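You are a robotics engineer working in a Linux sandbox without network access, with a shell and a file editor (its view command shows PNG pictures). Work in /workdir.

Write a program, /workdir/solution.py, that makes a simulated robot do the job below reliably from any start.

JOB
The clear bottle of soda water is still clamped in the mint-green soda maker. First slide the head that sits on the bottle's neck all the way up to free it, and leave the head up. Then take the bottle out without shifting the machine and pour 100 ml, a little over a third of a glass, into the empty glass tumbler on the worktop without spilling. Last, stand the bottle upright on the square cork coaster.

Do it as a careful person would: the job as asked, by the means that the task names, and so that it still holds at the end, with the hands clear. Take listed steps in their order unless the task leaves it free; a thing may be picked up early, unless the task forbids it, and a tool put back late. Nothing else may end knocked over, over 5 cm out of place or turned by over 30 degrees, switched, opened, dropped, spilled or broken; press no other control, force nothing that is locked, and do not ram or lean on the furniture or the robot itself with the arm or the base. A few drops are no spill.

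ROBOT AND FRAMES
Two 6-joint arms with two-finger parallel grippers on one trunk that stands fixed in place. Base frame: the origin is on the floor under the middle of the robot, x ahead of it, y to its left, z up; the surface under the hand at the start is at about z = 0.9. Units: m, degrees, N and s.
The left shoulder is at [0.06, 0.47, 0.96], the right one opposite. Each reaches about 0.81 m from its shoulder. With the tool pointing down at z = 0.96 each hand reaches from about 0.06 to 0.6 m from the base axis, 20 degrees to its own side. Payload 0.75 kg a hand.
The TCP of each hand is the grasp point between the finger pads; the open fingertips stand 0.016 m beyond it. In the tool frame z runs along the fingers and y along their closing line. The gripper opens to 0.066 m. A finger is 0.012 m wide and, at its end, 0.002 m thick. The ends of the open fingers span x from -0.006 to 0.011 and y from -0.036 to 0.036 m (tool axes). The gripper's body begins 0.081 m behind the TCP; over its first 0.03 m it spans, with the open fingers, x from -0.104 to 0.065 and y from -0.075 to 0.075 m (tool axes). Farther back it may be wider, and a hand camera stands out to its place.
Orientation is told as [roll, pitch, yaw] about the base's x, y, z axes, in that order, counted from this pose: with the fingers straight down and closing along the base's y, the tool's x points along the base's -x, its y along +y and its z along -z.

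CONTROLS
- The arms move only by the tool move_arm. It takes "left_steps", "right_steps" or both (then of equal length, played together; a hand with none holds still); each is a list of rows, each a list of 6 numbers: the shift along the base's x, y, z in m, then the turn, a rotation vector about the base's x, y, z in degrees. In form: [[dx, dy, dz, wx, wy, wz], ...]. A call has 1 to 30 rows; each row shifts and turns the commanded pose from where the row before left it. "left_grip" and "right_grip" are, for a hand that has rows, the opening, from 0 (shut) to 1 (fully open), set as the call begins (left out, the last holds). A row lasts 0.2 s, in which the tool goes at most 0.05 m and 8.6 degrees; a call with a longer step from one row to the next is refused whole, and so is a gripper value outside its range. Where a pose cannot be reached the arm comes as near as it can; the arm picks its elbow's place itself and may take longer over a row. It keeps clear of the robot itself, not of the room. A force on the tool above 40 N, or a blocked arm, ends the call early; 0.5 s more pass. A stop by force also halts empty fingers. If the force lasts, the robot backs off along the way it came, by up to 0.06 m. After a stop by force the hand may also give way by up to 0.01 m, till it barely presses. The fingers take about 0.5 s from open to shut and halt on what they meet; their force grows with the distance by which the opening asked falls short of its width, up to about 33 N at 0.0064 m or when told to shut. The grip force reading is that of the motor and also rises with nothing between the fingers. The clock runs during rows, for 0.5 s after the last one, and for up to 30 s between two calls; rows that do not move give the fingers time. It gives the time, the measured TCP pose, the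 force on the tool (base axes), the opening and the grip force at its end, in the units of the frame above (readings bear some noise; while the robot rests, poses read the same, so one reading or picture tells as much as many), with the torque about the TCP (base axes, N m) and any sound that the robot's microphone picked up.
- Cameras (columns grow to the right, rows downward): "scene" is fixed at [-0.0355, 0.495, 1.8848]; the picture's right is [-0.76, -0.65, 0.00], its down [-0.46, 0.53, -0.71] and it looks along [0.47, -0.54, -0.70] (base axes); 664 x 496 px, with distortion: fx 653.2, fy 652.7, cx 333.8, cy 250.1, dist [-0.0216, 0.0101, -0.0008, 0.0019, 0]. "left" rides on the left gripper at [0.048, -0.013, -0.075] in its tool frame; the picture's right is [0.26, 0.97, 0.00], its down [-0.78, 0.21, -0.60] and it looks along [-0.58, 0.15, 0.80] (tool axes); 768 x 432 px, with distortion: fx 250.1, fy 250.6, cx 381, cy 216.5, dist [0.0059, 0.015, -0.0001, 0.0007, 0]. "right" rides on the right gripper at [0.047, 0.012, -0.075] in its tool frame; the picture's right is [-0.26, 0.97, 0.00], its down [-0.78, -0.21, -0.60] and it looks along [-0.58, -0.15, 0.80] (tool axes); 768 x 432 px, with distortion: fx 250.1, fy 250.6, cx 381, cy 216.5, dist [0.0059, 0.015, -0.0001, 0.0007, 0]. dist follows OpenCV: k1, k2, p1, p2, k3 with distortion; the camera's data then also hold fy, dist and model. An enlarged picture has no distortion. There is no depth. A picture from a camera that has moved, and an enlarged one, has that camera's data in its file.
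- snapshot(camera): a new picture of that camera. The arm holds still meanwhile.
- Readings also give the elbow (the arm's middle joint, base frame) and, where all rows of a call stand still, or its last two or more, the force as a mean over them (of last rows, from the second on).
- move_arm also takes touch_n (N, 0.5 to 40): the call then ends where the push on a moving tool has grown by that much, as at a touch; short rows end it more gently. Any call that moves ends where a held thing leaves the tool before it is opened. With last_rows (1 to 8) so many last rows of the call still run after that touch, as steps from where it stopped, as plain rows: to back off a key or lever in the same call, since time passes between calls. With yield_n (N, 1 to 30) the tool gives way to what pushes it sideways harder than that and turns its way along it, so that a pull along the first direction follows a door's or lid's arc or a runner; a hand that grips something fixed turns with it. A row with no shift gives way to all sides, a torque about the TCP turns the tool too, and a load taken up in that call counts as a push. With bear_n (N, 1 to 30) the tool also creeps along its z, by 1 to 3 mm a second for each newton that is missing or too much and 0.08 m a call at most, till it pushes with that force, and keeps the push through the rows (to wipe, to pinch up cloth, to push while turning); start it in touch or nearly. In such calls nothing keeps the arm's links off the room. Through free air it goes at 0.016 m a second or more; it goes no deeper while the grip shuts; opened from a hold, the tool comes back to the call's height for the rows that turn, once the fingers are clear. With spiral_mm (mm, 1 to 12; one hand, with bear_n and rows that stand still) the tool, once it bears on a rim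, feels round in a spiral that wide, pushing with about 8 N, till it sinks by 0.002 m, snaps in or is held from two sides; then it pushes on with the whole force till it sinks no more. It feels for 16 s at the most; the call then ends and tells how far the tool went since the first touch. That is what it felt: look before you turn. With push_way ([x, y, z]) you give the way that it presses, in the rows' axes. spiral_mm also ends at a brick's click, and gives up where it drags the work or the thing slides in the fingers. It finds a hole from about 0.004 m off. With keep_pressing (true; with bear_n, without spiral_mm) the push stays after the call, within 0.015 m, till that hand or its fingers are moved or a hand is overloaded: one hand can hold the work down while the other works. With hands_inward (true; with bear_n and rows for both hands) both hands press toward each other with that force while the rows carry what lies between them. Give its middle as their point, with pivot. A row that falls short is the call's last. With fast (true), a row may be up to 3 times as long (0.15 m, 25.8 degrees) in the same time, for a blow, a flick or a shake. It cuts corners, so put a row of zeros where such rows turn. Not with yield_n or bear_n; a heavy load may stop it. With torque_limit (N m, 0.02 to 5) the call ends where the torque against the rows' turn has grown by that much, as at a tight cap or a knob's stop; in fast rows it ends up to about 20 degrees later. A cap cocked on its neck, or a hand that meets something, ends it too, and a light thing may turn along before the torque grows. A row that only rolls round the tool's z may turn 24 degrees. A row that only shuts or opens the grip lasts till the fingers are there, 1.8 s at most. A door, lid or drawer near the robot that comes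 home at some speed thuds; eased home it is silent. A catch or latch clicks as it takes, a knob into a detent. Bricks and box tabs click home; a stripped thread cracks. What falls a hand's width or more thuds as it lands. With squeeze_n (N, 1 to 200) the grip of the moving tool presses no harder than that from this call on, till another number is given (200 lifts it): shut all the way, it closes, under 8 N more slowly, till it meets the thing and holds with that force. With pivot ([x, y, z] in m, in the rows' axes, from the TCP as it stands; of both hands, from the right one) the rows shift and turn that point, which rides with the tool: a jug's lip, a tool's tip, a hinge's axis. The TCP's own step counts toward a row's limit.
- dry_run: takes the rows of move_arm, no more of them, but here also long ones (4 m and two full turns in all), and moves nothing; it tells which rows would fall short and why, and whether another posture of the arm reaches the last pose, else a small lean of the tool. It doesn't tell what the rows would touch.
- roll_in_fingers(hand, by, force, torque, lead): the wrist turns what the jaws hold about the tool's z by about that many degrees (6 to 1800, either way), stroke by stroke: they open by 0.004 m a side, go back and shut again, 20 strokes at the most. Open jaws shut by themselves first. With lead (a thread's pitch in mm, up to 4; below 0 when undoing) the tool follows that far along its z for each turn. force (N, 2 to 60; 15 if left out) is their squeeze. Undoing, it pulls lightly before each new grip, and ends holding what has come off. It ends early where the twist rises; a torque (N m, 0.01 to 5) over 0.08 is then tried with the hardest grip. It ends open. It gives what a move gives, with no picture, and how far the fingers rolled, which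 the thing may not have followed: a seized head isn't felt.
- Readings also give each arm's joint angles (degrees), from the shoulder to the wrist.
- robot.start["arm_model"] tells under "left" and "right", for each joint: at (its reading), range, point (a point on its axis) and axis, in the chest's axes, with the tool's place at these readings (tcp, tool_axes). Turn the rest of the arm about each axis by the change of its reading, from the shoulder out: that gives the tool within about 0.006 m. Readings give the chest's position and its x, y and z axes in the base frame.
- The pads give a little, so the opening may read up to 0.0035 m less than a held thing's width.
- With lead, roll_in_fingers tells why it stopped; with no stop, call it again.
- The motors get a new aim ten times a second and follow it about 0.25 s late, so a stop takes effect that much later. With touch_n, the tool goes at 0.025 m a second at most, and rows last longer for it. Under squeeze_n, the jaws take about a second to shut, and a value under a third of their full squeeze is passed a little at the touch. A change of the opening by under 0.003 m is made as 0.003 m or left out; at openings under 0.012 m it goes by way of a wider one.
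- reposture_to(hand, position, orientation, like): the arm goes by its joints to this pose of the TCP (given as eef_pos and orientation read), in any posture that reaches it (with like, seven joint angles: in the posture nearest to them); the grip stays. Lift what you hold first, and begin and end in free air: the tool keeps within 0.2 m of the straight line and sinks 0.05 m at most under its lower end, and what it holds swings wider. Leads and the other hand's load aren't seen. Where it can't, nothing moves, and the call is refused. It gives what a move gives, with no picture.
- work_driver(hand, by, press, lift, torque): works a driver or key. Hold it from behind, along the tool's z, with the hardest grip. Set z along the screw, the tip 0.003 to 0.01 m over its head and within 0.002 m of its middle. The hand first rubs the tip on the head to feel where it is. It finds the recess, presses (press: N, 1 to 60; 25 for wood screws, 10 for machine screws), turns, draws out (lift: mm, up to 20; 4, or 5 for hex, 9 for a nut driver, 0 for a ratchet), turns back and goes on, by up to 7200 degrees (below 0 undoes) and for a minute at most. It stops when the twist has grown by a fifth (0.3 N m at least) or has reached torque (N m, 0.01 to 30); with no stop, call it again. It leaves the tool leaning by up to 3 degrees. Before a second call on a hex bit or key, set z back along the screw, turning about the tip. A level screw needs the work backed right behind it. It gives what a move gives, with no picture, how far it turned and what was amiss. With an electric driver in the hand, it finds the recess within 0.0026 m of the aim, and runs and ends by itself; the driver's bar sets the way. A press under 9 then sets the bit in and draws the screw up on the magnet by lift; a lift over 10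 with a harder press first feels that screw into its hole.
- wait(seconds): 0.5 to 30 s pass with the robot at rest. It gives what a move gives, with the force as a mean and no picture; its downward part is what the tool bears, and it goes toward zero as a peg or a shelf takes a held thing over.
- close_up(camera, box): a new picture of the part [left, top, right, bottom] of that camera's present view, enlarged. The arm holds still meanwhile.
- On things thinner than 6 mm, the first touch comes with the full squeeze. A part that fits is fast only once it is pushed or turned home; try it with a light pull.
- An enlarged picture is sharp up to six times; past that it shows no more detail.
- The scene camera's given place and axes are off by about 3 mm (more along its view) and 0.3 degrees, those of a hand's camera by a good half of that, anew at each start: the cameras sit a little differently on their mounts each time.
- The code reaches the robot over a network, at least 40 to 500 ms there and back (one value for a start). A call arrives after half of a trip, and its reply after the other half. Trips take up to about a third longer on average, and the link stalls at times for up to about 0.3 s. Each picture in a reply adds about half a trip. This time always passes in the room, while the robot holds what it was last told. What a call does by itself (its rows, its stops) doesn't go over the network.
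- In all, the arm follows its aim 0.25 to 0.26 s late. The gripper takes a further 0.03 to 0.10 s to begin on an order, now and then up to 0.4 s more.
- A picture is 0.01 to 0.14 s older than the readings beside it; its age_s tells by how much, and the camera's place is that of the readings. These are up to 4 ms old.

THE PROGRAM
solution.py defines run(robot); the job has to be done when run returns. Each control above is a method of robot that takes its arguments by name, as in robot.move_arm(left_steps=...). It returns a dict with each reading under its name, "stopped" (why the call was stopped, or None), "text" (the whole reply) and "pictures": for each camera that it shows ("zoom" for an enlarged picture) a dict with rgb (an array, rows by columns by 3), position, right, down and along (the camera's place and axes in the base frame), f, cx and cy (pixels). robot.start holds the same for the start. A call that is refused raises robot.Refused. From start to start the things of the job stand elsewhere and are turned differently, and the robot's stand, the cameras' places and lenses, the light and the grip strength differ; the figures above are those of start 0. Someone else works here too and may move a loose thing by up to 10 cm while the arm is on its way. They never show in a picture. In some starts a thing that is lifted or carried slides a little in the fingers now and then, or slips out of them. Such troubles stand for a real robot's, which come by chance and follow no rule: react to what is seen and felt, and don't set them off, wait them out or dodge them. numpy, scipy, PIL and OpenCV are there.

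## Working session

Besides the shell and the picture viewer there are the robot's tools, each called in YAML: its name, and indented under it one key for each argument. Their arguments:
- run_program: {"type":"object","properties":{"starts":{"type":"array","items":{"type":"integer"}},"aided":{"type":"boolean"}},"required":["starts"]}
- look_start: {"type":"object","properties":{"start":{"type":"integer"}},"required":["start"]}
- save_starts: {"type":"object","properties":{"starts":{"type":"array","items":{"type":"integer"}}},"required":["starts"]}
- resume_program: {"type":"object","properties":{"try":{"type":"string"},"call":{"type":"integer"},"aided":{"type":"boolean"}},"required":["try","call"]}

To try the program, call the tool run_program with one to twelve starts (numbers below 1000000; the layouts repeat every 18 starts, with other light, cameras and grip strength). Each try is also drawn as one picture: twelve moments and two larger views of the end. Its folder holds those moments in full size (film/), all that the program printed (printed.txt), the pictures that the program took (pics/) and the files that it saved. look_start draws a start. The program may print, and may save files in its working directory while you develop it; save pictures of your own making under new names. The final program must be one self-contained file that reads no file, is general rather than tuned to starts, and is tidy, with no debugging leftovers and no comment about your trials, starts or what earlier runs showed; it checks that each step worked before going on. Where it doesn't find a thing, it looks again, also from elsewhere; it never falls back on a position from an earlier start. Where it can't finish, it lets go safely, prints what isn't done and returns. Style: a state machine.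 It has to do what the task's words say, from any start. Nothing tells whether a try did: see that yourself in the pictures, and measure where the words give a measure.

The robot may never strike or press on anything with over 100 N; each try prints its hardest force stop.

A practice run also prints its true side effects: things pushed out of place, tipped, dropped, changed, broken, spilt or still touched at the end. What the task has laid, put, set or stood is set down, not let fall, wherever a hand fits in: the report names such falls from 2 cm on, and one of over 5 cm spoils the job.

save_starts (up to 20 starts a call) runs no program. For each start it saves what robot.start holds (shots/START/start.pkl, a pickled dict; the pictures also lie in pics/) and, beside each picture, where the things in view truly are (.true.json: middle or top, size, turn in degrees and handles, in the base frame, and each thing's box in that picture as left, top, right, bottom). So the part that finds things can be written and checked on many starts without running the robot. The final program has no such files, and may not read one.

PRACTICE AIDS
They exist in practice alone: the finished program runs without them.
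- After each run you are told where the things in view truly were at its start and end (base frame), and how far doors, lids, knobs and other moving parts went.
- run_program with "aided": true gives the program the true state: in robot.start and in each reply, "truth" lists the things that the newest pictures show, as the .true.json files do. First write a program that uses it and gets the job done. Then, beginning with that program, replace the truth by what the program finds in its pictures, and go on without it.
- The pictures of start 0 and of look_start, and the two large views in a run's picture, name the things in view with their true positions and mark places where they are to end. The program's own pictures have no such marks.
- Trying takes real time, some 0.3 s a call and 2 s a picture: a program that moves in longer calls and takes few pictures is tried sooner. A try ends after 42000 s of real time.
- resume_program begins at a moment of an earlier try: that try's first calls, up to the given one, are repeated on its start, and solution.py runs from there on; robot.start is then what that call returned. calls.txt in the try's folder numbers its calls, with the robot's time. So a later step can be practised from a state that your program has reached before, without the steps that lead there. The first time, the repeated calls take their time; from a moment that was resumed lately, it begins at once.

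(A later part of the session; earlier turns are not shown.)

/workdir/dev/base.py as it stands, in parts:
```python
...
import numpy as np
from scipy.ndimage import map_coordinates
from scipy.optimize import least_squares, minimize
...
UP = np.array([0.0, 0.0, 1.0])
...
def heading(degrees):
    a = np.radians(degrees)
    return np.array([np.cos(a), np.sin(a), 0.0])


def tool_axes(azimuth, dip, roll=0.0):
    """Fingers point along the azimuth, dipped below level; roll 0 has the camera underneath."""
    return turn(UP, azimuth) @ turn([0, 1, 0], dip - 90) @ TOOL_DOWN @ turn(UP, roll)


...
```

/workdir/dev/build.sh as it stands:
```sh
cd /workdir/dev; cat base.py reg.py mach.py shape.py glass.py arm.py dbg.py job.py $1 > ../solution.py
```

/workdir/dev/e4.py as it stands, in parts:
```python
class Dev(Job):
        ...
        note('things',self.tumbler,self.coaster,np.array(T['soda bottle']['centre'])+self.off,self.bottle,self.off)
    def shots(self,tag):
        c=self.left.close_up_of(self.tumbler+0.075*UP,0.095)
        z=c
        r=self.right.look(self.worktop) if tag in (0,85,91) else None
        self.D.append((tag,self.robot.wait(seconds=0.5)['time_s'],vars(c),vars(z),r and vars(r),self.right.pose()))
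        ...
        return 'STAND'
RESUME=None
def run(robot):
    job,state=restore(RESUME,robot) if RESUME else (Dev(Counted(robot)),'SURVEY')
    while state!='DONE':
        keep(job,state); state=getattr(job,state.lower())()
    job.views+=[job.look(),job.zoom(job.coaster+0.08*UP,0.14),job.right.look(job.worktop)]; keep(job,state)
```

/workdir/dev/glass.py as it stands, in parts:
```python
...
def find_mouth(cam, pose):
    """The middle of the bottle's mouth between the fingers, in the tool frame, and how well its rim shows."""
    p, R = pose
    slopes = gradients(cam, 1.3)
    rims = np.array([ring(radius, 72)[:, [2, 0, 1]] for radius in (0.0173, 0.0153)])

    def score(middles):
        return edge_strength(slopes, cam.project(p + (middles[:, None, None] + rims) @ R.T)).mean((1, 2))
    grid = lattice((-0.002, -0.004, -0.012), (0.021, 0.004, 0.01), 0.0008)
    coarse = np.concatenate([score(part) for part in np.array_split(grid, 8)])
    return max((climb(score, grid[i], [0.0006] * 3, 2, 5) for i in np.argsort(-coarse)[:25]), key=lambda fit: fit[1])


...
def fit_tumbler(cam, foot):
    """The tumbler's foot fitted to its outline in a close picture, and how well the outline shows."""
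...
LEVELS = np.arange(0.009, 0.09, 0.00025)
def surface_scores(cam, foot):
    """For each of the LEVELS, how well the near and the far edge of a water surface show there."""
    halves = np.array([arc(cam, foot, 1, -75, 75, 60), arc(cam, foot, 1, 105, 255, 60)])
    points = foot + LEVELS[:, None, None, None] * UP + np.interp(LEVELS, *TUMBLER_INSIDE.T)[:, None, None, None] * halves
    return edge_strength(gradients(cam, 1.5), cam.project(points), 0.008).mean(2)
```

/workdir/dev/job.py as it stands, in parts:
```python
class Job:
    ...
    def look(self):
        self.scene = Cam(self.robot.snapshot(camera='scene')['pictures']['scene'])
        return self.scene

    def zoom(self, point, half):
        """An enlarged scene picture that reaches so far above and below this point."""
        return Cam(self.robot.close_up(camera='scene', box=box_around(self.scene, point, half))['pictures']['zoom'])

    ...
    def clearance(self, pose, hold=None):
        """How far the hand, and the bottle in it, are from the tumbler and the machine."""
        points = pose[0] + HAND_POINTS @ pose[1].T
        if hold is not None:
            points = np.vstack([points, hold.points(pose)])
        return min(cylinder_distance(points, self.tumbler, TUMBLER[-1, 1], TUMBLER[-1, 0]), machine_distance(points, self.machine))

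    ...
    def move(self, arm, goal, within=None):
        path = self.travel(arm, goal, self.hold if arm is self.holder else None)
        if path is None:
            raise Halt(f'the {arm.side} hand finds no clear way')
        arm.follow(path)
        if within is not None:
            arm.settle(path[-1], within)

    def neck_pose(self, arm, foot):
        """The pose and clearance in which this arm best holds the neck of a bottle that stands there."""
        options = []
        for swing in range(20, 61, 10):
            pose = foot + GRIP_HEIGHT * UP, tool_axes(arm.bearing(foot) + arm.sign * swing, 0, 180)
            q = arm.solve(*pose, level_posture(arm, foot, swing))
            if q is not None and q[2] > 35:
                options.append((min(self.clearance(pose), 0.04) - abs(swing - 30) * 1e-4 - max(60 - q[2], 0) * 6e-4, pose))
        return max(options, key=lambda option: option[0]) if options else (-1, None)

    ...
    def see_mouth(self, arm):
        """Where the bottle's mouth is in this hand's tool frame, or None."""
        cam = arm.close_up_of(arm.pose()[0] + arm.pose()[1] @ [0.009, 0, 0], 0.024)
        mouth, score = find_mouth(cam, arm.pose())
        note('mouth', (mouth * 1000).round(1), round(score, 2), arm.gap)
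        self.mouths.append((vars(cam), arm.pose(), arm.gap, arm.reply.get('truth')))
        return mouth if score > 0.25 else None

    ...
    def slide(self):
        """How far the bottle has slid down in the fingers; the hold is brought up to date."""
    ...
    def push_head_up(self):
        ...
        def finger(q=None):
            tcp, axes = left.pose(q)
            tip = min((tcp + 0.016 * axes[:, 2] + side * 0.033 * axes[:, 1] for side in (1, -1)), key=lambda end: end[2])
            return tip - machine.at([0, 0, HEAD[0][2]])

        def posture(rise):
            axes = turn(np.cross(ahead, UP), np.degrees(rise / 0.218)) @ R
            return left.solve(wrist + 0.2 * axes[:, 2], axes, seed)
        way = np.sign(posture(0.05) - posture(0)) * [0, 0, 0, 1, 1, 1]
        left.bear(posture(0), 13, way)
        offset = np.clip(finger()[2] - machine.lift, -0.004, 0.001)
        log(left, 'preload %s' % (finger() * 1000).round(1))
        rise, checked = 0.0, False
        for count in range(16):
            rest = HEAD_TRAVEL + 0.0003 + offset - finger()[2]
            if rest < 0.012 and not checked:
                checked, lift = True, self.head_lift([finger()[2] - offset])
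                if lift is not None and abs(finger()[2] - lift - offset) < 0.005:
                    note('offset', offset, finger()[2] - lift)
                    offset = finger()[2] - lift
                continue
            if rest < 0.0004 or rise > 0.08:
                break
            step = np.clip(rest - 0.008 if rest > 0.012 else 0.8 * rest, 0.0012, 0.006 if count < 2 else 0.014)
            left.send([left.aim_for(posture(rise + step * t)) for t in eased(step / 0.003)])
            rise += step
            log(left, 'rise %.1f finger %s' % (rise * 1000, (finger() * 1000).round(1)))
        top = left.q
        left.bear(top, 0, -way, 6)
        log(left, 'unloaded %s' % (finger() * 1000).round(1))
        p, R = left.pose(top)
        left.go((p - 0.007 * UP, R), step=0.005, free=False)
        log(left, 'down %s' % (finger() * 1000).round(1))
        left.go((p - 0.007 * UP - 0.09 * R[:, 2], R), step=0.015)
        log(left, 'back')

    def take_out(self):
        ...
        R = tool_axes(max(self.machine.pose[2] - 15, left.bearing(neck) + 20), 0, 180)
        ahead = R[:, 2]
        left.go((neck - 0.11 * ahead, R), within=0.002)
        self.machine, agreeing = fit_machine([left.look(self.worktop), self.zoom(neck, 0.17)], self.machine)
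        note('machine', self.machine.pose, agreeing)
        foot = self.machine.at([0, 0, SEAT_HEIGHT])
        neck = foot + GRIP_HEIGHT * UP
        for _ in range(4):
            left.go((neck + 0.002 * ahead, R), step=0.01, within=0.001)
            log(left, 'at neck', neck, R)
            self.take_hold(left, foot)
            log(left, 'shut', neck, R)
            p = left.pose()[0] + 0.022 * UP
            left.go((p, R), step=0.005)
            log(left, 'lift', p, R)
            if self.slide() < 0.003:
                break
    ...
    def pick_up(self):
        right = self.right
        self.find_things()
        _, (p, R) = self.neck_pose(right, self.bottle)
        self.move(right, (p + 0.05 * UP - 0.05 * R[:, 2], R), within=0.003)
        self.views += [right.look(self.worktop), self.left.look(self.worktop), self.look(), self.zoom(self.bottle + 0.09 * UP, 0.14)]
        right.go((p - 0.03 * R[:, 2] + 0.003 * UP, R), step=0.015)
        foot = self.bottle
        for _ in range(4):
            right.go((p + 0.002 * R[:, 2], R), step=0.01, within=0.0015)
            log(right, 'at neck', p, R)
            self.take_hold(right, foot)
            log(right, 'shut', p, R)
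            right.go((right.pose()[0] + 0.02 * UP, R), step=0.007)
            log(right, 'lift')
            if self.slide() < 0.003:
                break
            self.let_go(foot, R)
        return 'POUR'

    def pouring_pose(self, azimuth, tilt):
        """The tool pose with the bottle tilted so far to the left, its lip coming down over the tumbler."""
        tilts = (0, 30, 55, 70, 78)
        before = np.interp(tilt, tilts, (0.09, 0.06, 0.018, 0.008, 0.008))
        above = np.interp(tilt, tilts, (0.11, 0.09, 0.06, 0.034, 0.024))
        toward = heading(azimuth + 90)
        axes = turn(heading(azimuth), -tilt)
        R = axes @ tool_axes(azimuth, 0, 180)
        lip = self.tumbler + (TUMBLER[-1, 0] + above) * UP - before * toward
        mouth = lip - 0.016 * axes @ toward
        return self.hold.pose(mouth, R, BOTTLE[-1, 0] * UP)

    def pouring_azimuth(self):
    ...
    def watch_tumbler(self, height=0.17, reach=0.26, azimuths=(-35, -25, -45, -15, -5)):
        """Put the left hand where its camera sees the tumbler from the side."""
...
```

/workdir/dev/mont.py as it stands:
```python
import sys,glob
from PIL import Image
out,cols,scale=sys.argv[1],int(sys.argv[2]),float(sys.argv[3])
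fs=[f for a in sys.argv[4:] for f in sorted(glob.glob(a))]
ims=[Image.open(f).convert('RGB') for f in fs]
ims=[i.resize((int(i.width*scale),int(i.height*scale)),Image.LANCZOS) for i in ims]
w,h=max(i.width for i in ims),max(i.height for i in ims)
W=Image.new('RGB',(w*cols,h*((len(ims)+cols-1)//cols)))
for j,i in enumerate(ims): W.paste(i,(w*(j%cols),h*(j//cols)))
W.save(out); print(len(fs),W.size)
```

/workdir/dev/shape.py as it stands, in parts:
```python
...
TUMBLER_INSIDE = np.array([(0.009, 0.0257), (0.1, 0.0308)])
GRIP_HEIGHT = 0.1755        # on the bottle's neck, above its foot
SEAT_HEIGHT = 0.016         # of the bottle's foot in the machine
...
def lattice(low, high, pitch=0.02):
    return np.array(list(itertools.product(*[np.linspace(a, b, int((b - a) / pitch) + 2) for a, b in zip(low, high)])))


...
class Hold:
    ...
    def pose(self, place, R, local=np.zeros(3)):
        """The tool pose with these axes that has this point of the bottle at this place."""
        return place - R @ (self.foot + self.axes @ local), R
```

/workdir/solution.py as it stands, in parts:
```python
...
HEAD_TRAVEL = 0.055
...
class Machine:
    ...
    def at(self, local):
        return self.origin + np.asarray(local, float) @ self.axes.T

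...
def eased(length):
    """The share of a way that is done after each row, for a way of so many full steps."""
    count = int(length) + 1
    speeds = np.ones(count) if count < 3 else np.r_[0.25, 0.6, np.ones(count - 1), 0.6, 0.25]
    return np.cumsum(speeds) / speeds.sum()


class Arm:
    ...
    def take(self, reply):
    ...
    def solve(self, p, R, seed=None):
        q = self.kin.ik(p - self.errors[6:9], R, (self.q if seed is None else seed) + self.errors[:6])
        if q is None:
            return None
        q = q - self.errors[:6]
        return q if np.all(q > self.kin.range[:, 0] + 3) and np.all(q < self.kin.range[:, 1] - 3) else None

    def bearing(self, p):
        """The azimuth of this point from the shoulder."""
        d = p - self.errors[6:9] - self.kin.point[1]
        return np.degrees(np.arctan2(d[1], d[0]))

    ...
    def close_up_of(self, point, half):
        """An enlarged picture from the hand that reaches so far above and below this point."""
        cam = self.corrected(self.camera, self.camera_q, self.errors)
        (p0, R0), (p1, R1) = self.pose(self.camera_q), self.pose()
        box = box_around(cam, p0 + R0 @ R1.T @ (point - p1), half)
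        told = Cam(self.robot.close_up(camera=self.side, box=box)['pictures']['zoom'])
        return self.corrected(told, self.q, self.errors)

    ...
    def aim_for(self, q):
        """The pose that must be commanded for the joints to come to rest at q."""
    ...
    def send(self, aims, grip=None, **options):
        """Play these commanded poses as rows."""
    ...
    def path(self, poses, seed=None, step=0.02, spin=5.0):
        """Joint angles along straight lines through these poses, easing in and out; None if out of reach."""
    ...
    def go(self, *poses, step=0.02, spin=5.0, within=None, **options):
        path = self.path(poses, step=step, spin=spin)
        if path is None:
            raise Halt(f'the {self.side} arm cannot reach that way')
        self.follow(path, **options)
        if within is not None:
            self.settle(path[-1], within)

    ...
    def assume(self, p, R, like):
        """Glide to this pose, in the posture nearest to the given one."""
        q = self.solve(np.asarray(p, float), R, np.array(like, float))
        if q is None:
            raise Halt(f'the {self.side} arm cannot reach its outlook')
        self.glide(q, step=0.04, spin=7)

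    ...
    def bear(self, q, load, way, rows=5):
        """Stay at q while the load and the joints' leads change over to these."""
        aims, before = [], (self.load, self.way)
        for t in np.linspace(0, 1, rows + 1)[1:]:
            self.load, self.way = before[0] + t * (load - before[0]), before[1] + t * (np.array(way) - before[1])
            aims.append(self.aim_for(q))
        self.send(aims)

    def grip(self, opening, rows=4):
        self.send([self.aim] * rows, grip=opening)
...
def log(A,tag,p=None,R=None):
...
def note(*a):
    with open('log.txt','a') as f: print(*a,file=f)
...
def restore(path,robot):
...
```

View /workdir/pics/a.png

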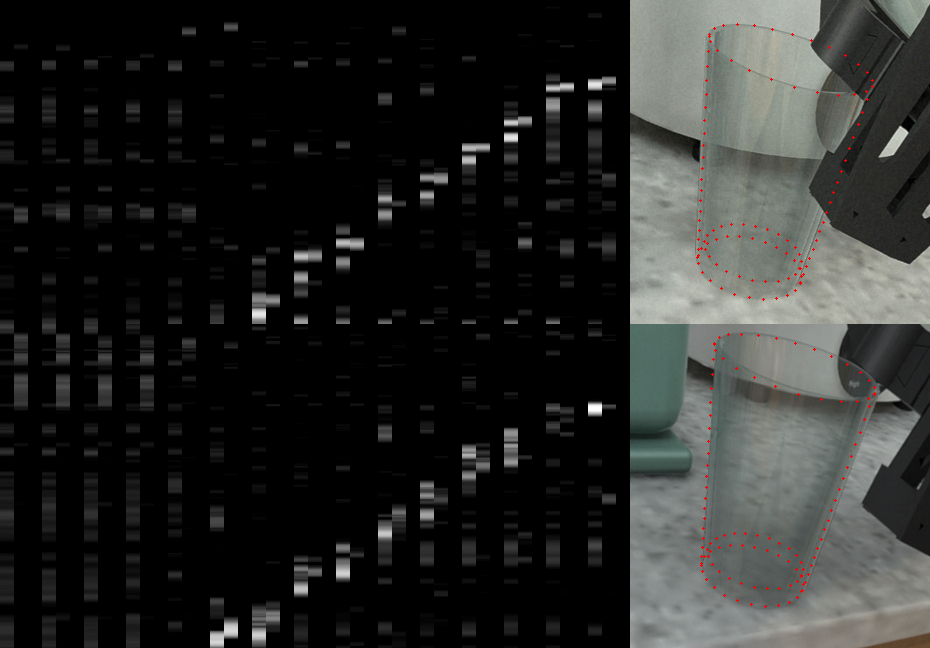

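```bash
cd /workdir && python3 - <<'E'
s=open('/workdir/dev/shape.py').read()
s=s.replace("GRIP_HEIGHT = 0.1755        # on the bottle's neck, above its foot","GRIP_HEIGHT = 0.1695        # of the TCP above the bottle's foot: low on the neck, so that the lip stands clear\nGRIP_SHORT = 0.005          # by how much the TCP stays short of the neck's axis, where the fingers are narrow")
open('/workdir/dev/shape.py','w').write(s)
s=open('/workdir/dev/job.py').read()
s=s.replace("            pose = foot + GRIP_HEIGHT * UP, tool_axes(arm.bearing(foot) + arm.sign * swing, 0, 180)\n","            R = tool_axes(arm.bearing(foot) + arm.sign * swing, 0, 180)\n            pose = foot + GRIP_HEIGHT * UP - GRIP_SHORT * R[:, 2], R\n")
s=s.replace("left.go((neck + 0.002 * ahead, R)","left.go((neck, R)").replace("right.go((p + 0.002 * R[:, 2], R), step","right.go((p, R), step")
s=s.replace("arm.pose()[1] @ [0.009, 0, 0], 0.024)","arm.pose()[1] @ [0.014, 0, 0], 0.025)")
a=s.index("        rise, checked = 0.0, False"); b=s.index("        top = left.q")
s=s[:a]+'''        rise, trail = 0.0, []
        for count in range(16):
            rest = HEAD_TRAVEL + offset - finger()[2]
            trail.append((rise, rest))
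            stalled = rest < 0.008 and any(rise - before > 0.0035 and was - rest < 0.001 for before, was in trail)
            if rest < 0.0002 or stalled or rise > 0.08:
                break
            step = np.clip(rest - 0.004 if rest > 0.008 else 0.7 * rest, 0.0013, 0.006 if count < 2 else 0.014)
            left.send([left.aim_for(posture(rise + step * t)) for t in eased(step / 0.003)])
            rise += step
            log(left, 'rise %.1f finger %s' % (rise * 1000, (finger() * 1000).round(1)))
'''+s[b:]
s=s.replace("(0.11, 0.09, 0.06, 0.034, 0.024)","(0.11, 0.09, 0.06, 0.034, 0.023)")
open('/workdir/dev/job.py','w').write(s)
s=open('/workdir/dev/glass.py').read()
s=s.replace("lattice((-0.002, -0.004, -0.012), (0.021, 0.004, 0.01), 0.0008)","lattice((0.002, -0.004, -0.01), (0.025, 0.004, 0.014), 0.0008)")
s+='''

def volume(level):
    """The millilitres that the tumbler holds up to this level."""
    floor, narrow = TUMBLER_INSIDE[0]
    wide = np.interp(level, *TUMBLER_INSIDE.T)
    return 1e6 * np.pi * (level - floor) * (narrow ** 2 + narrow * wide + wide ** 2) / 3


def find_level(scores, empty, least, most):
    """The water's level from the surface scores now and of the empty glass, between these volumes; or None."""
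    new = scores - 0.7 * np.maximum(empty, 0)
    total = (new + maximum_filter1d(new, 9, axis=0)).sum(1) / 2 + 0.3 * new[:, 0]
    total[(volume(LEVELS) < least) | (volume(LEVELS) > most)] = 0
    return LEVELS[total.argmax()] if total.max() > 0.45 else None
'''
open('/workdir/dev/glass.py','w').write(s)
s=open('/workdir/dev/base.py').read()
s=s.replace("import map_coordinates","import map_coordinates, maximum_filter1d")
open('/workdir/dev/base.py','w').write(s)
s=open('/workdir/dev/e4.py').read()
a=s.index('    def shots(self'); b=s.index('RESUME=None')
s=s[:a]+'''    def shot(self,tag):
        c=self.left.close_up_of(self.tumbler+0.07*UP,0.085)
        self.D.append((tag,self.right.reply['time_s'],vars(c),None,None,self.right.pose())); return c
    def weigh(self,back):
        L=self.left; R=tool_axes(-20,80,180); w=self.tumbler+0.088*UP+0.0318*np.cross(UP,heading(-20))
        s=self.machine.at([-0.07,0.18,0.018+0.088])+0.0318*np.cross(UP,heading(-20))
        R=tool_axes(-20,80,0)
        L.assume(w+0.07*UP,R,[-40,0,100,0,90,0]); log(L,'over'); L.go((w+0.04*UP,R),within=0.002,left_grip=0.45); L.go((w,R),step=0.01,within=0.002); L.grip(0,6); log(L,'pinch'); L.load=3
        via=np.array([0.33,0.36,w[2]+0.045])
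        L.go((w+0.045*UP,R),(via,R),(s+0.027*UP,R)); L.go((s,R),step=0.005,free=False); L.bear(L.solve(s,R),0,L.way); L.grip(0.45,5); p=L.pose()[0]
        L.go((p+0.04*UP,R),step=0.01); log(L,'released'); self.robot.wait(seconds=2)
        self.zoom(self.machine.at([-0.11,0.145,0.018]),0.05); L.look(self.worktop); L.close_up_of(self.machine.at([-0.115,0.145,0.018]),0.04)
        if back:
            L.go((p,R),step=0.01,within=0.002); L.grip(0,6); L.load=3
            L.go((s+0.027*UP,R),(via,R),(w+0.045*UP,R)); L.go((w,R),step=0.005,free=False); L.bear(L.solve(w,R),0,L.way); L.grip(0.45,5)
            L.go((w+0.08*UP,R),step=0.01); L.grip(1.0)
            L.assume(self.machine.at([-0.17, 0.03, 0.25]), tool_axes(-15, 3, 180), [55, -20, 140, -120, 45, -50])
    def survey(self):
        Job.survey(self); self.weigh(True); return 'RAISE_HEAD'
    def stand(self):
        Job.stand(self); self.left.go((np.array([0.25, 0.3, 1.17]), tool_axes(-20, 25, 180))); self.weigh(False); return 'DONE'
    def pour(self):
        R=self.right; self.D=[]
        az=self.pouring_azimuth()
        self.move(R,self.pouring_pose(az,0))
        self.slide(); self.watch_tumbler(); self.lc=self.left.look(self.worktop)
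        F,q=fit_tumbler(self.shot(0),self.tumbler); note('tumbler',F-self.tumbler,q)
        R.go(*[self.pouring_pose(az,t) for t in (30,55,70,78)],spin=4); log(R,'78',*self.pouring_pose(az,78))
        empty=surface_scores(self.shot(78),F); tilt=78; got=0
        for i in range(20):
            step=2 if got==0 else np.clip((100-got)/17*0.75,0.25,2.5)
            tilt+=step
            R.go(self.pouring_pose(az,tilt),spin=1,step=0.005); R.take(self.robot.wait(seconds=1.5 if got==0 else 4))
            lv=find_level(surface_scores(self.shot(tilt),F),empty,got-5,got+25*step+15)
            if lv is not None: got=volume(lv)
            log(R,'%.2f level %s got %.1f'%(tilt,lv,got),*self.pouring_pose(az,tilt))
            if got>96 or tilt>97: break
        R.go(*[self.pouring_pose(az,t) for t in (78,70,55,30,0)],spin=4); log(R,'back')
        lv=find_level(surface_scores(self.shot(100),F),empty,0,300); note('final',lv,volume(lv)); self.slide()
        pickle.dump((self.D,self.tumbler,self.coaster,self.off,[vars(c) for c in self.views],vars(self.lc),vars(self.hold)),open('D.pkl','wb'))
        return 'STAND'
'''+s[b:]
s=s.replace("job.views+=[job.look(),job.zoom(job.coaster+0.08*UP,0.14),job.right.look(job.worktop)]; ","")
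open('/workdir/dev/e4.py','w').write(s)
E
sh dev/build.sh e4.py; cat > dev/t11.py <<'E'
import sys; sys.path.insert(0,'/workdir')
from solution import *
job,_=restore('/workdir/runs/019_start1/state_RAISE_HEAD.pkl',None)
L=job.left; print(L.q)
for roll in (0,180):
    R=tool_axes(-20,80,roll); w=job.tumbler+0.088*UP+0.0318*np.cross(UP,heading(-20)); s=job.machine.at([-0.07,0.18,0.018+0.088])+0.0318*np.cross(UP,heading(-20))
    q=L.solve(w+0.07*UP,R,np.array([50,0,100,0,90,0.])); print(roll,R[:,0],q,q is not None and L.solve(s,R,q),job.clearance((w,R)),job.clearance((s,R)))
    if q is not None: print([ (L.pose(L.q+t*(q-L.q))[0].round(2),job.clearance(L.pose(L.q+t*(q-L.q))).round(3)) for t in np.linspace(0,1,6)])
E
python3 dev/t11.py
```

```text
[  53.2  -32.8  148.9 -118.    44.7  -53.6]
0 [-0.9254  0.3368 -0.1736] [49.8321  9.1992 78.9862 -6.3134 84.1324 28.76  ] [ -2.2241   1.8463  98.4739   2.6541  71.5217 -24.6175] 0.011766940218134257 0.1040088183587336
[(array([0.34, 0.3 , 1.1 ]), np.float64(0.136)), (array([0.38, 0.31, 1.12]), np.float64(0.099)), (array([0.4 , 0.3 , 1.11]), np.float64(0.085)), (array([0.4 , 0.28, 1.08]), np.float64(0.061)), (array([0.38, 0.22, 1.06]), np.float64(0.024)), (array([0.35, 0.15, 1.06]), np.float64(0.012))]
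180 [ 0.9254 -0.3368  0.1736] [  49.8442    9.1656   79.0385   -6.3612   84.0353 -151.2221] None 0.03774629880212127 0.0910185273180557
[(array([0.34, 0.3 , 1.1 ]), np.float64(0.136)), (array([0.38, 0.31, 1.12]), np.float64(0.122)), (array([0.4 , 0.3 , 1.11]), np.float64(0.094)), (array([0.4 , 0.28, 1.08]), np.float64(0.062)), (array([0.38, 0.22, 1.06]), np.float64(0.058)), (array([0.35, 0.15, 1.06]), np.float64(0.038))]
```

run_program:
  starts: [1]
  aided: true

```text
start 1: the program ran to its end; ended at 322 s after 166 calls; force stops 0; side effects: tumbler was pushed out of place; picture: runs/020_start1/film.png
truly, at the start (base frame, m): soda maker head middle [0.511, 0.25, 1.139], slid to 0.055 (shut 0.0, open 0.055); soda bottle middle [0.511, 0.265, 1.01], turned 90.0 degrees; tumbler middle [0.343, 0.12, 0.95], turned -27.0 degrees; cork coaster middle [0.454, -0.231, 0.902], turned -60.0 degrees; kitchen scale tare button middle [0.374, 0.355, 0.919], slid to -0.0 (shut 0.0, open 0.002); kitchen scale middle [0.46, 0.41, 0.909], turned -90.0 degrees; sandwich press switch middle [0.529, -0.66, 0.928], turned to -7.0 degrees (shut -7.0, open 7.0); sandwich press plate middle [0.643, -0.55, 0.993], turned to -0.0 degrees (shut 0.0, open 100.0); soda gas button middle [0.511, 0.15, 1.234], slid to -0.0 (shut 0.0, open 0.003); soda maker middle [0.511, 0.215, 1.065], turned -180.0 degrees; sandwich press middle [0.666, -0.55, 0.934], turned -90.0 degrees; stand mixer beater middle [0.55, 0.8, 1.031], turned to 0.0 degrees (shut 0.0, open 180.0); mixer bowl middle [0.55, 0.782, 1.016], turned -90.0 degrees
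truly, at the end (base frame, m): soda maker head middle [0.511, 0.252, 1.193], slid to 0.0011 (shut 0.0, open 0.055); soda bottle middle [0.456, -0.229, 0.999], turned 45.0 degrees; tumbler middle [0.442, 0.452, 0.968], turned -43.0 degrees; cork coaster middle [0.454, -0.231, 0.902], turned -60.0 degrees; kitchen scale middle [0.46, 0.411, 0.909], turned -90.0 degrees; lid middle [0.75, 0.51, 1.034], turned -90.0 degrees; lid middle [0.75, 0.39, 1.034], turned -90.0 degrees; rice jar middle [0.75, 0.51, 0.969], turned -90.0 degrees; lentils jar middle [0.75, 0.39, 0.969], turned -90.0 degrees; soda maker middle [0.511, 0.217, 1.065], turned -179.0 degrees; slow cooker heat dial middle [0.543, -0.1, 0.952], turned to 210.0 degrees (shut 210.0, open 0.0); mixer bowl middle [0.55, 0.782, 1.016], turned -90.0 degrees; slow cooker lid middle [0.673, -0.1, 1.105], turned -90.0 degrees; lid middle [0.75, 0.27, 1.034], turned -90.0 degrees; flakes jar middle [0.75, 0.27, 0.969], turned -90.0 degrees; soda gas button middle [0.512, 0.152, 1.234], slid to -0.0 (shut 0.0, open 0.003)
truly, parts that move: soda maker head slides from 0 (shut) to 55 (open) mm: 55 at the start, 1 to 55 on the way, 1.1 at the end; kitchen scale tare button slides from 0 (shut) to 2 (open) mm: -0 at the start, -0 to -0 on the way, -0 at the end; sandwich press switch turns from -7 (shut) to 7 (open) degrees: -7 at the start, -7 to -7 on the way, -7 at the end; sandwich press plate turns from 0 (shut) to 100 (open) degrees: -0 at the start, -0 to -0 on the way, -0 at the end; soda gas button slides from 0 (shut) to 3 (open) mm: -0 at the start, -0 to -0 on the way, -0 at the end; stand mixer beater turns from 0 (shut) to 180 (open) degrees: 0 at the start, 0 to 0 on the way, 0 at the end; slow cooker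 heat dial turns from 210 (shut) to 0 (open) degrees: 210 at the start, 210 to 210 on the way, 210 at the end; napkin drawer slides from 0 (shut) to 350 (open) mm: 0 at the start, 0 to 0 on the way, 0 at the end
```

```bash
cd /workdir; d=$(ls -d runs/* | tail -1); echo $d; cat $d/log.txt | sed 's/head=\([-0-9.]*\).*B=/h=\1 B=/; s/q=\[[^]]*\]//; s/F=\[[^]]*\]//; s/p=\[[^]]*\]//; s/  */ /g' | grep -v '^az\|things\|^open\|^off\|^R' | cut -c1-150; ls $d/pics/*.png | xargs -n1 basename | tr '\n' ' '
```

```text
runs/020_start1
== SURVEY call 0
machine [ 0.5096 0.2696 -0.054 0. ] [-0.526 -0.1319 0.4919 1.4529 -1.3588 0.718 ] [-0.2455 0.2007 0.1301 1.2257 -1.525 -0.7891] 3 2
over: t=39.4 gap=0.0661 h=0.055 B=[0.511, 0.265, 1.01] tilt=0
pinch: t=45.6 gap=0.0042 h=0.055 B=[0.511, 0.265, 1.01] tilt=0
released: t=59.3 gap=0.0296 h=0.055 B=[0.511, 0.265, 1.01] tilt=0
== RAISE_HEAD call 40
preload [ 4. -56.4 -3.3]: t=117.1 gap=0.0661 h=0.0548 B=[0.511, 0.265, 1.01] tilt=0
rise 6.0 finger [ 4.2 -57.1 1.9]: t=118.8 gap=0.0661 h=0.0501 B=[0.512, 0.265, 1.011] tilt=0
rise 12.0 finger [ 4.7 -56.6 6.1]: t=120.7 gap=0.0661 h=0.046 B=[0.512, 0.265, 1.011] tilt=0
rise 26.0 finger [ 5.3 -57.2 20.9]: t=122.9 gap=0.0661 h=0.0317 B=[0.513, 0.265, 1.011] tilt=0
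rise 40.0 finger [ 4.8 -56.9 34.8]: t=125.1 gap=0.0661 h=0.0183 B=[0.513, 0.265, 1.011] tilt=0
rise 53.0 finger [ 3.8 -57.1 47.3]: t=127.4 gap=0.0661 h=0.0059 B=[0.512, 0.266, 1.011] tilt=0
rise 56.0 finger [ 3.2 -56.6 50.2]: t=128.4 gap=0.0661 h=0.0031 B=[0.511, 0.266, 1.011] tilt=0
rise 57.3 finger [ 3.3 -56.7 51.9]: t=129.2 gap=0.0661 h=0.0013 B=[0.511, 0.266, 1.011] tilt=0
unloaded [ 3.3 -55.6 51.3]: t=131.0 gap=0.0661 h=0.001 B=[0.51, 0.266, 1.011] tilt=0
down [ 1.7 -54.7 46. ]: t=132.0 gap=0.0661 h=0.001 B=[0.51, 0.267, 1.01] tilt=0
back: t=134.4 gap=0.0661 h=0.0011 B=[0.51, 0.267, 1.01] tilt=0
head_lift [0.5077 0.2724 0.8719 0.0569] [14 72 32]
== TAKE_OUT call 65
rest: t=149.3 gap=0.0657 h=0.0011 B=[0.51, 0.267, 1.01] tilt=0
machine [0.5086 0.2708 0.6192 0.055 ] [108 136 31]
at neck: t=161.5 err=[-0.2 0.2 0.1] rot=[ 0.1 -0. -0.1] gap=0.0661 h=0.0011 B=[0.51, 0.267, 1.01] tilt=0
mouth [17.4 1.5 8.2] 0.44 0.0353
shut: t=163.5 err=[ 0.2 -0.7 0.5] rot=[ 0.2 -0.2 -0.3] gap=0.0353 h=0.0011 B=[0.511, 0.266, 1.011] tilt=0
lift: t=166.3 err=[ 0.4 -0.3 2. ] rot=[-0. -0.5 -0.3] gap=0.0353 h=0.0011 B=[0.512, 0.265, 1.035] tilt=0
mouth [19.4 0.5 2.2] 0.49 0.0353
slide -0.002079310344827584 0.0
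out: t=170.4 gap=0.0353 h=0.0011 B=[0.374, 0.278, 1.031] tilt=0
== PARK call 79
park [ 0.387 -0.0506 0.9 ] [0.3386 0.1316 0.9 ] [ 0.4526 -0.2264 0.9 ]
mouth [19. 0.4 2.7] 0.44 0.0353
slide -0.0015862068965517215 0.0
touch: t=181.7 err=[-0.9 -0.9 2.2] rot=[-0.2 -0.3 -0.3] gap=0.0353 h=0.0011 B=[0.387, -0.056, 0.995] tilt=0
rest: t=183.1 err=[-1.3 -0.8 2.2] rot=[-0.2 -0.5 -0.2] gap=0.0353 h=0.0011 B=[0.387, -0.056, 0.995] tilt=0
== PICK_UP call 88
at neck: t=206.0 err=[ 1.8 -0.4 0.9] rot=[ 0.3 0.2 -0.3] gap=0.0657 h=0.0011 B=[0.387, -0.056, 0.994] tilt=0
mouth [16.6 1.7 3.3] 0.25 0.0338
shut: t=208.2 err=[0.8 0.7 1.6] rot=[ 0.1 0.1 -0.2] gap=0.0338 h=0.0011 B=[0.387, -0.056, 0.995] tilt=1
lift: t=210.7 gap=0.0338 h=0.0011 B=[0.388, -0.056, 1.016] tilt=2
mouth [17.7 2.3 2.3] 0.28 0.0338
slide -0.0011737068965517253 0.0
== POUR call 105
mouth [15.5 -0.2 4.9] 0.27 0.0338
slide 0.0010931034482758624 0.0
watch -35 [109.4293 -26.0644 159.9607 -94.5109 72.0668 -47.5431]
tumbler [ 0.0015 -0.0009 0.0013] 0.6221833245556276
78: t=224.3 err=[-1.1 -2. -1.2] rot=[0.9 0.3 0.1] gap=0.0334 h=0.0011 B=[0.337, 0.02, 1.016] tilt=75
80.00 level None got 0.0: t=228.3 err=[-0.9 -0.5 -2.5] rot=[0.6 0.2 0.1] gap=0.0334 h=0.0011 B=[0.337, 0.021, 1.018] tilt=77
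82.00 level None got 0.0: t=232.3 err=[-1.6 1.5 -2.1] rot=[0.5 0.1 0.2] gap=0.0334 h=0.0011 B=[0.337, 0.023, 1.022] tilt=80
84.00 level None got 0.0: t=236.3 err=[-0.6 -0.1 14. ] rot=[ 1.1 -0.1 -0.1] gap=0.0334 h=0.0011 B=[0.337, 0.022, 1.04] tilt=81
86.00 level None got 0.0: t=240.7 err=[-0.6 2.4 -3.5] rot=[-0.6 -0.4 0.8] gap=0.0334 h=0.0011 B=[0.339, 0.024, 1.029] tilt=85
88.00 level 0.011500000000000002 got 5.2: t=243.9 err=[ 0.5 0.1 -4.3] rot=[-0.2 0.4 0.1] gap=0.0334 h=0.0011 B=[0.338, 0.022, 1.031] tilt=86
90.50 level 0.034750000000000024 got 56.5: t=250.6 err=[ 0.7 -0.8 -2.2] rot=[-0.2 0.2 -0.4] gap=0.0334 h=0.0011 B=[0.338, 0.021, 1.037] tilt=89
92.42 level 0.03825000000000003 got 64.6: t=256.3 err=[-0.8 -2.1 13. ] rot=[1.3 0.1 0.3] gap=0.0334 h=0.0011 B=[0.337, 0.021, 1.053] tilt=89
93.98 level 0.060000000000000046 got 118.0: t=262.9 err=[-0.3 -0.1 2. ] rot=[-0.3 0.1 0.1] gap=0.0334 h=0.0011 B=[0.337, 0.023, 1.047] tilt=92
back: t=269.0 gap=0.0334 h=0.0011 B=[0.339, 0.024, 1.016] tilt=2
final 0.059750000000000046 117.3899338298941
mouth [16.9 2.1 1. ] 0.27 0.0334
slide -0.0003056034482758624 0.0015999999999999903
== STAND call 139
mouth [16.5 -0.4 3.7] 0.37 0.0334
slide 0.00011250000000000149 0.0015999999999999903
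touch: t=276.6 err=[2.2 1.1 0.4] rot=[-0.7 -0.8 -0.1] gap=0.0334 h=0.0011 B=[0.455, -0.23, 1.0] tilt=1
rest: t=278.0 err=[2.2 0.6 0.2] rot=[-0.7 -1. -0. ] gap=0.0334 h=0.0011 B=[0.455, -0.23, 1.0] tilt=1
over: t=296.1 gap=0.0661 h=0.0011 B=[0.456, -0.229, 0.999] tilt=0
pinch: t=305.3 gap=0.0027 h=0.0011 B=[0.456, -0.229, 0.999] tilt=0
released: t=318.7 gap=0.03 h=0.0011 B=[0.456, -0.229, 0.999] tilt=0
== DONE call 166
000_left.png 000_right.png 000_scene.png 004_scene.png 007_zoom.png 008_zoom.png 009_left.png 010_right.png 013_left.png 015_left.png 018_right.png 019_scene.png 036_zoom.png 037_left.png 038_zoom.png 055_right.png 084_zoom.png 088_right.png 091_left.png 092_zoom.png 097_zoom.png 099_zoom.png 102_scene.png 105_zoom.png 113_scene.png 116_right.png 117_left.png 118_scene.png 119_zoom.png 127_zoom.png 130_zoom.png 132_zoom.png 134_left.png 135_zoom.png 138_zoom.png 141_zoom.png 144_zoom.png 148_zoom.png 151_zoom.png 154_zoom.png 158_zoom.png 161_zoom.png 164_zoom.png 167_zoom.png 168_zoom.png 169_scene.png 171_zoom.png 196_zoom.png 197_left.png 198_zoom.png 
```

```bash
cd /workdir && d=runs/020_start1/pics; python3 dev/mont.py pics/a.png 4 0.6 $d/036_zoom.png $d/038_zoom.png $d/196_zoom.png $d/198_zoom.png $d/151_zoom.png $d/154_zoom.png $d/161_zoom.png $d/167_zoom.png $d/097_zoom.png $d/127_zoom.png $d/132_zoom.png $d/168_zoom.png
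```

```text
12 (1840, 894)
```

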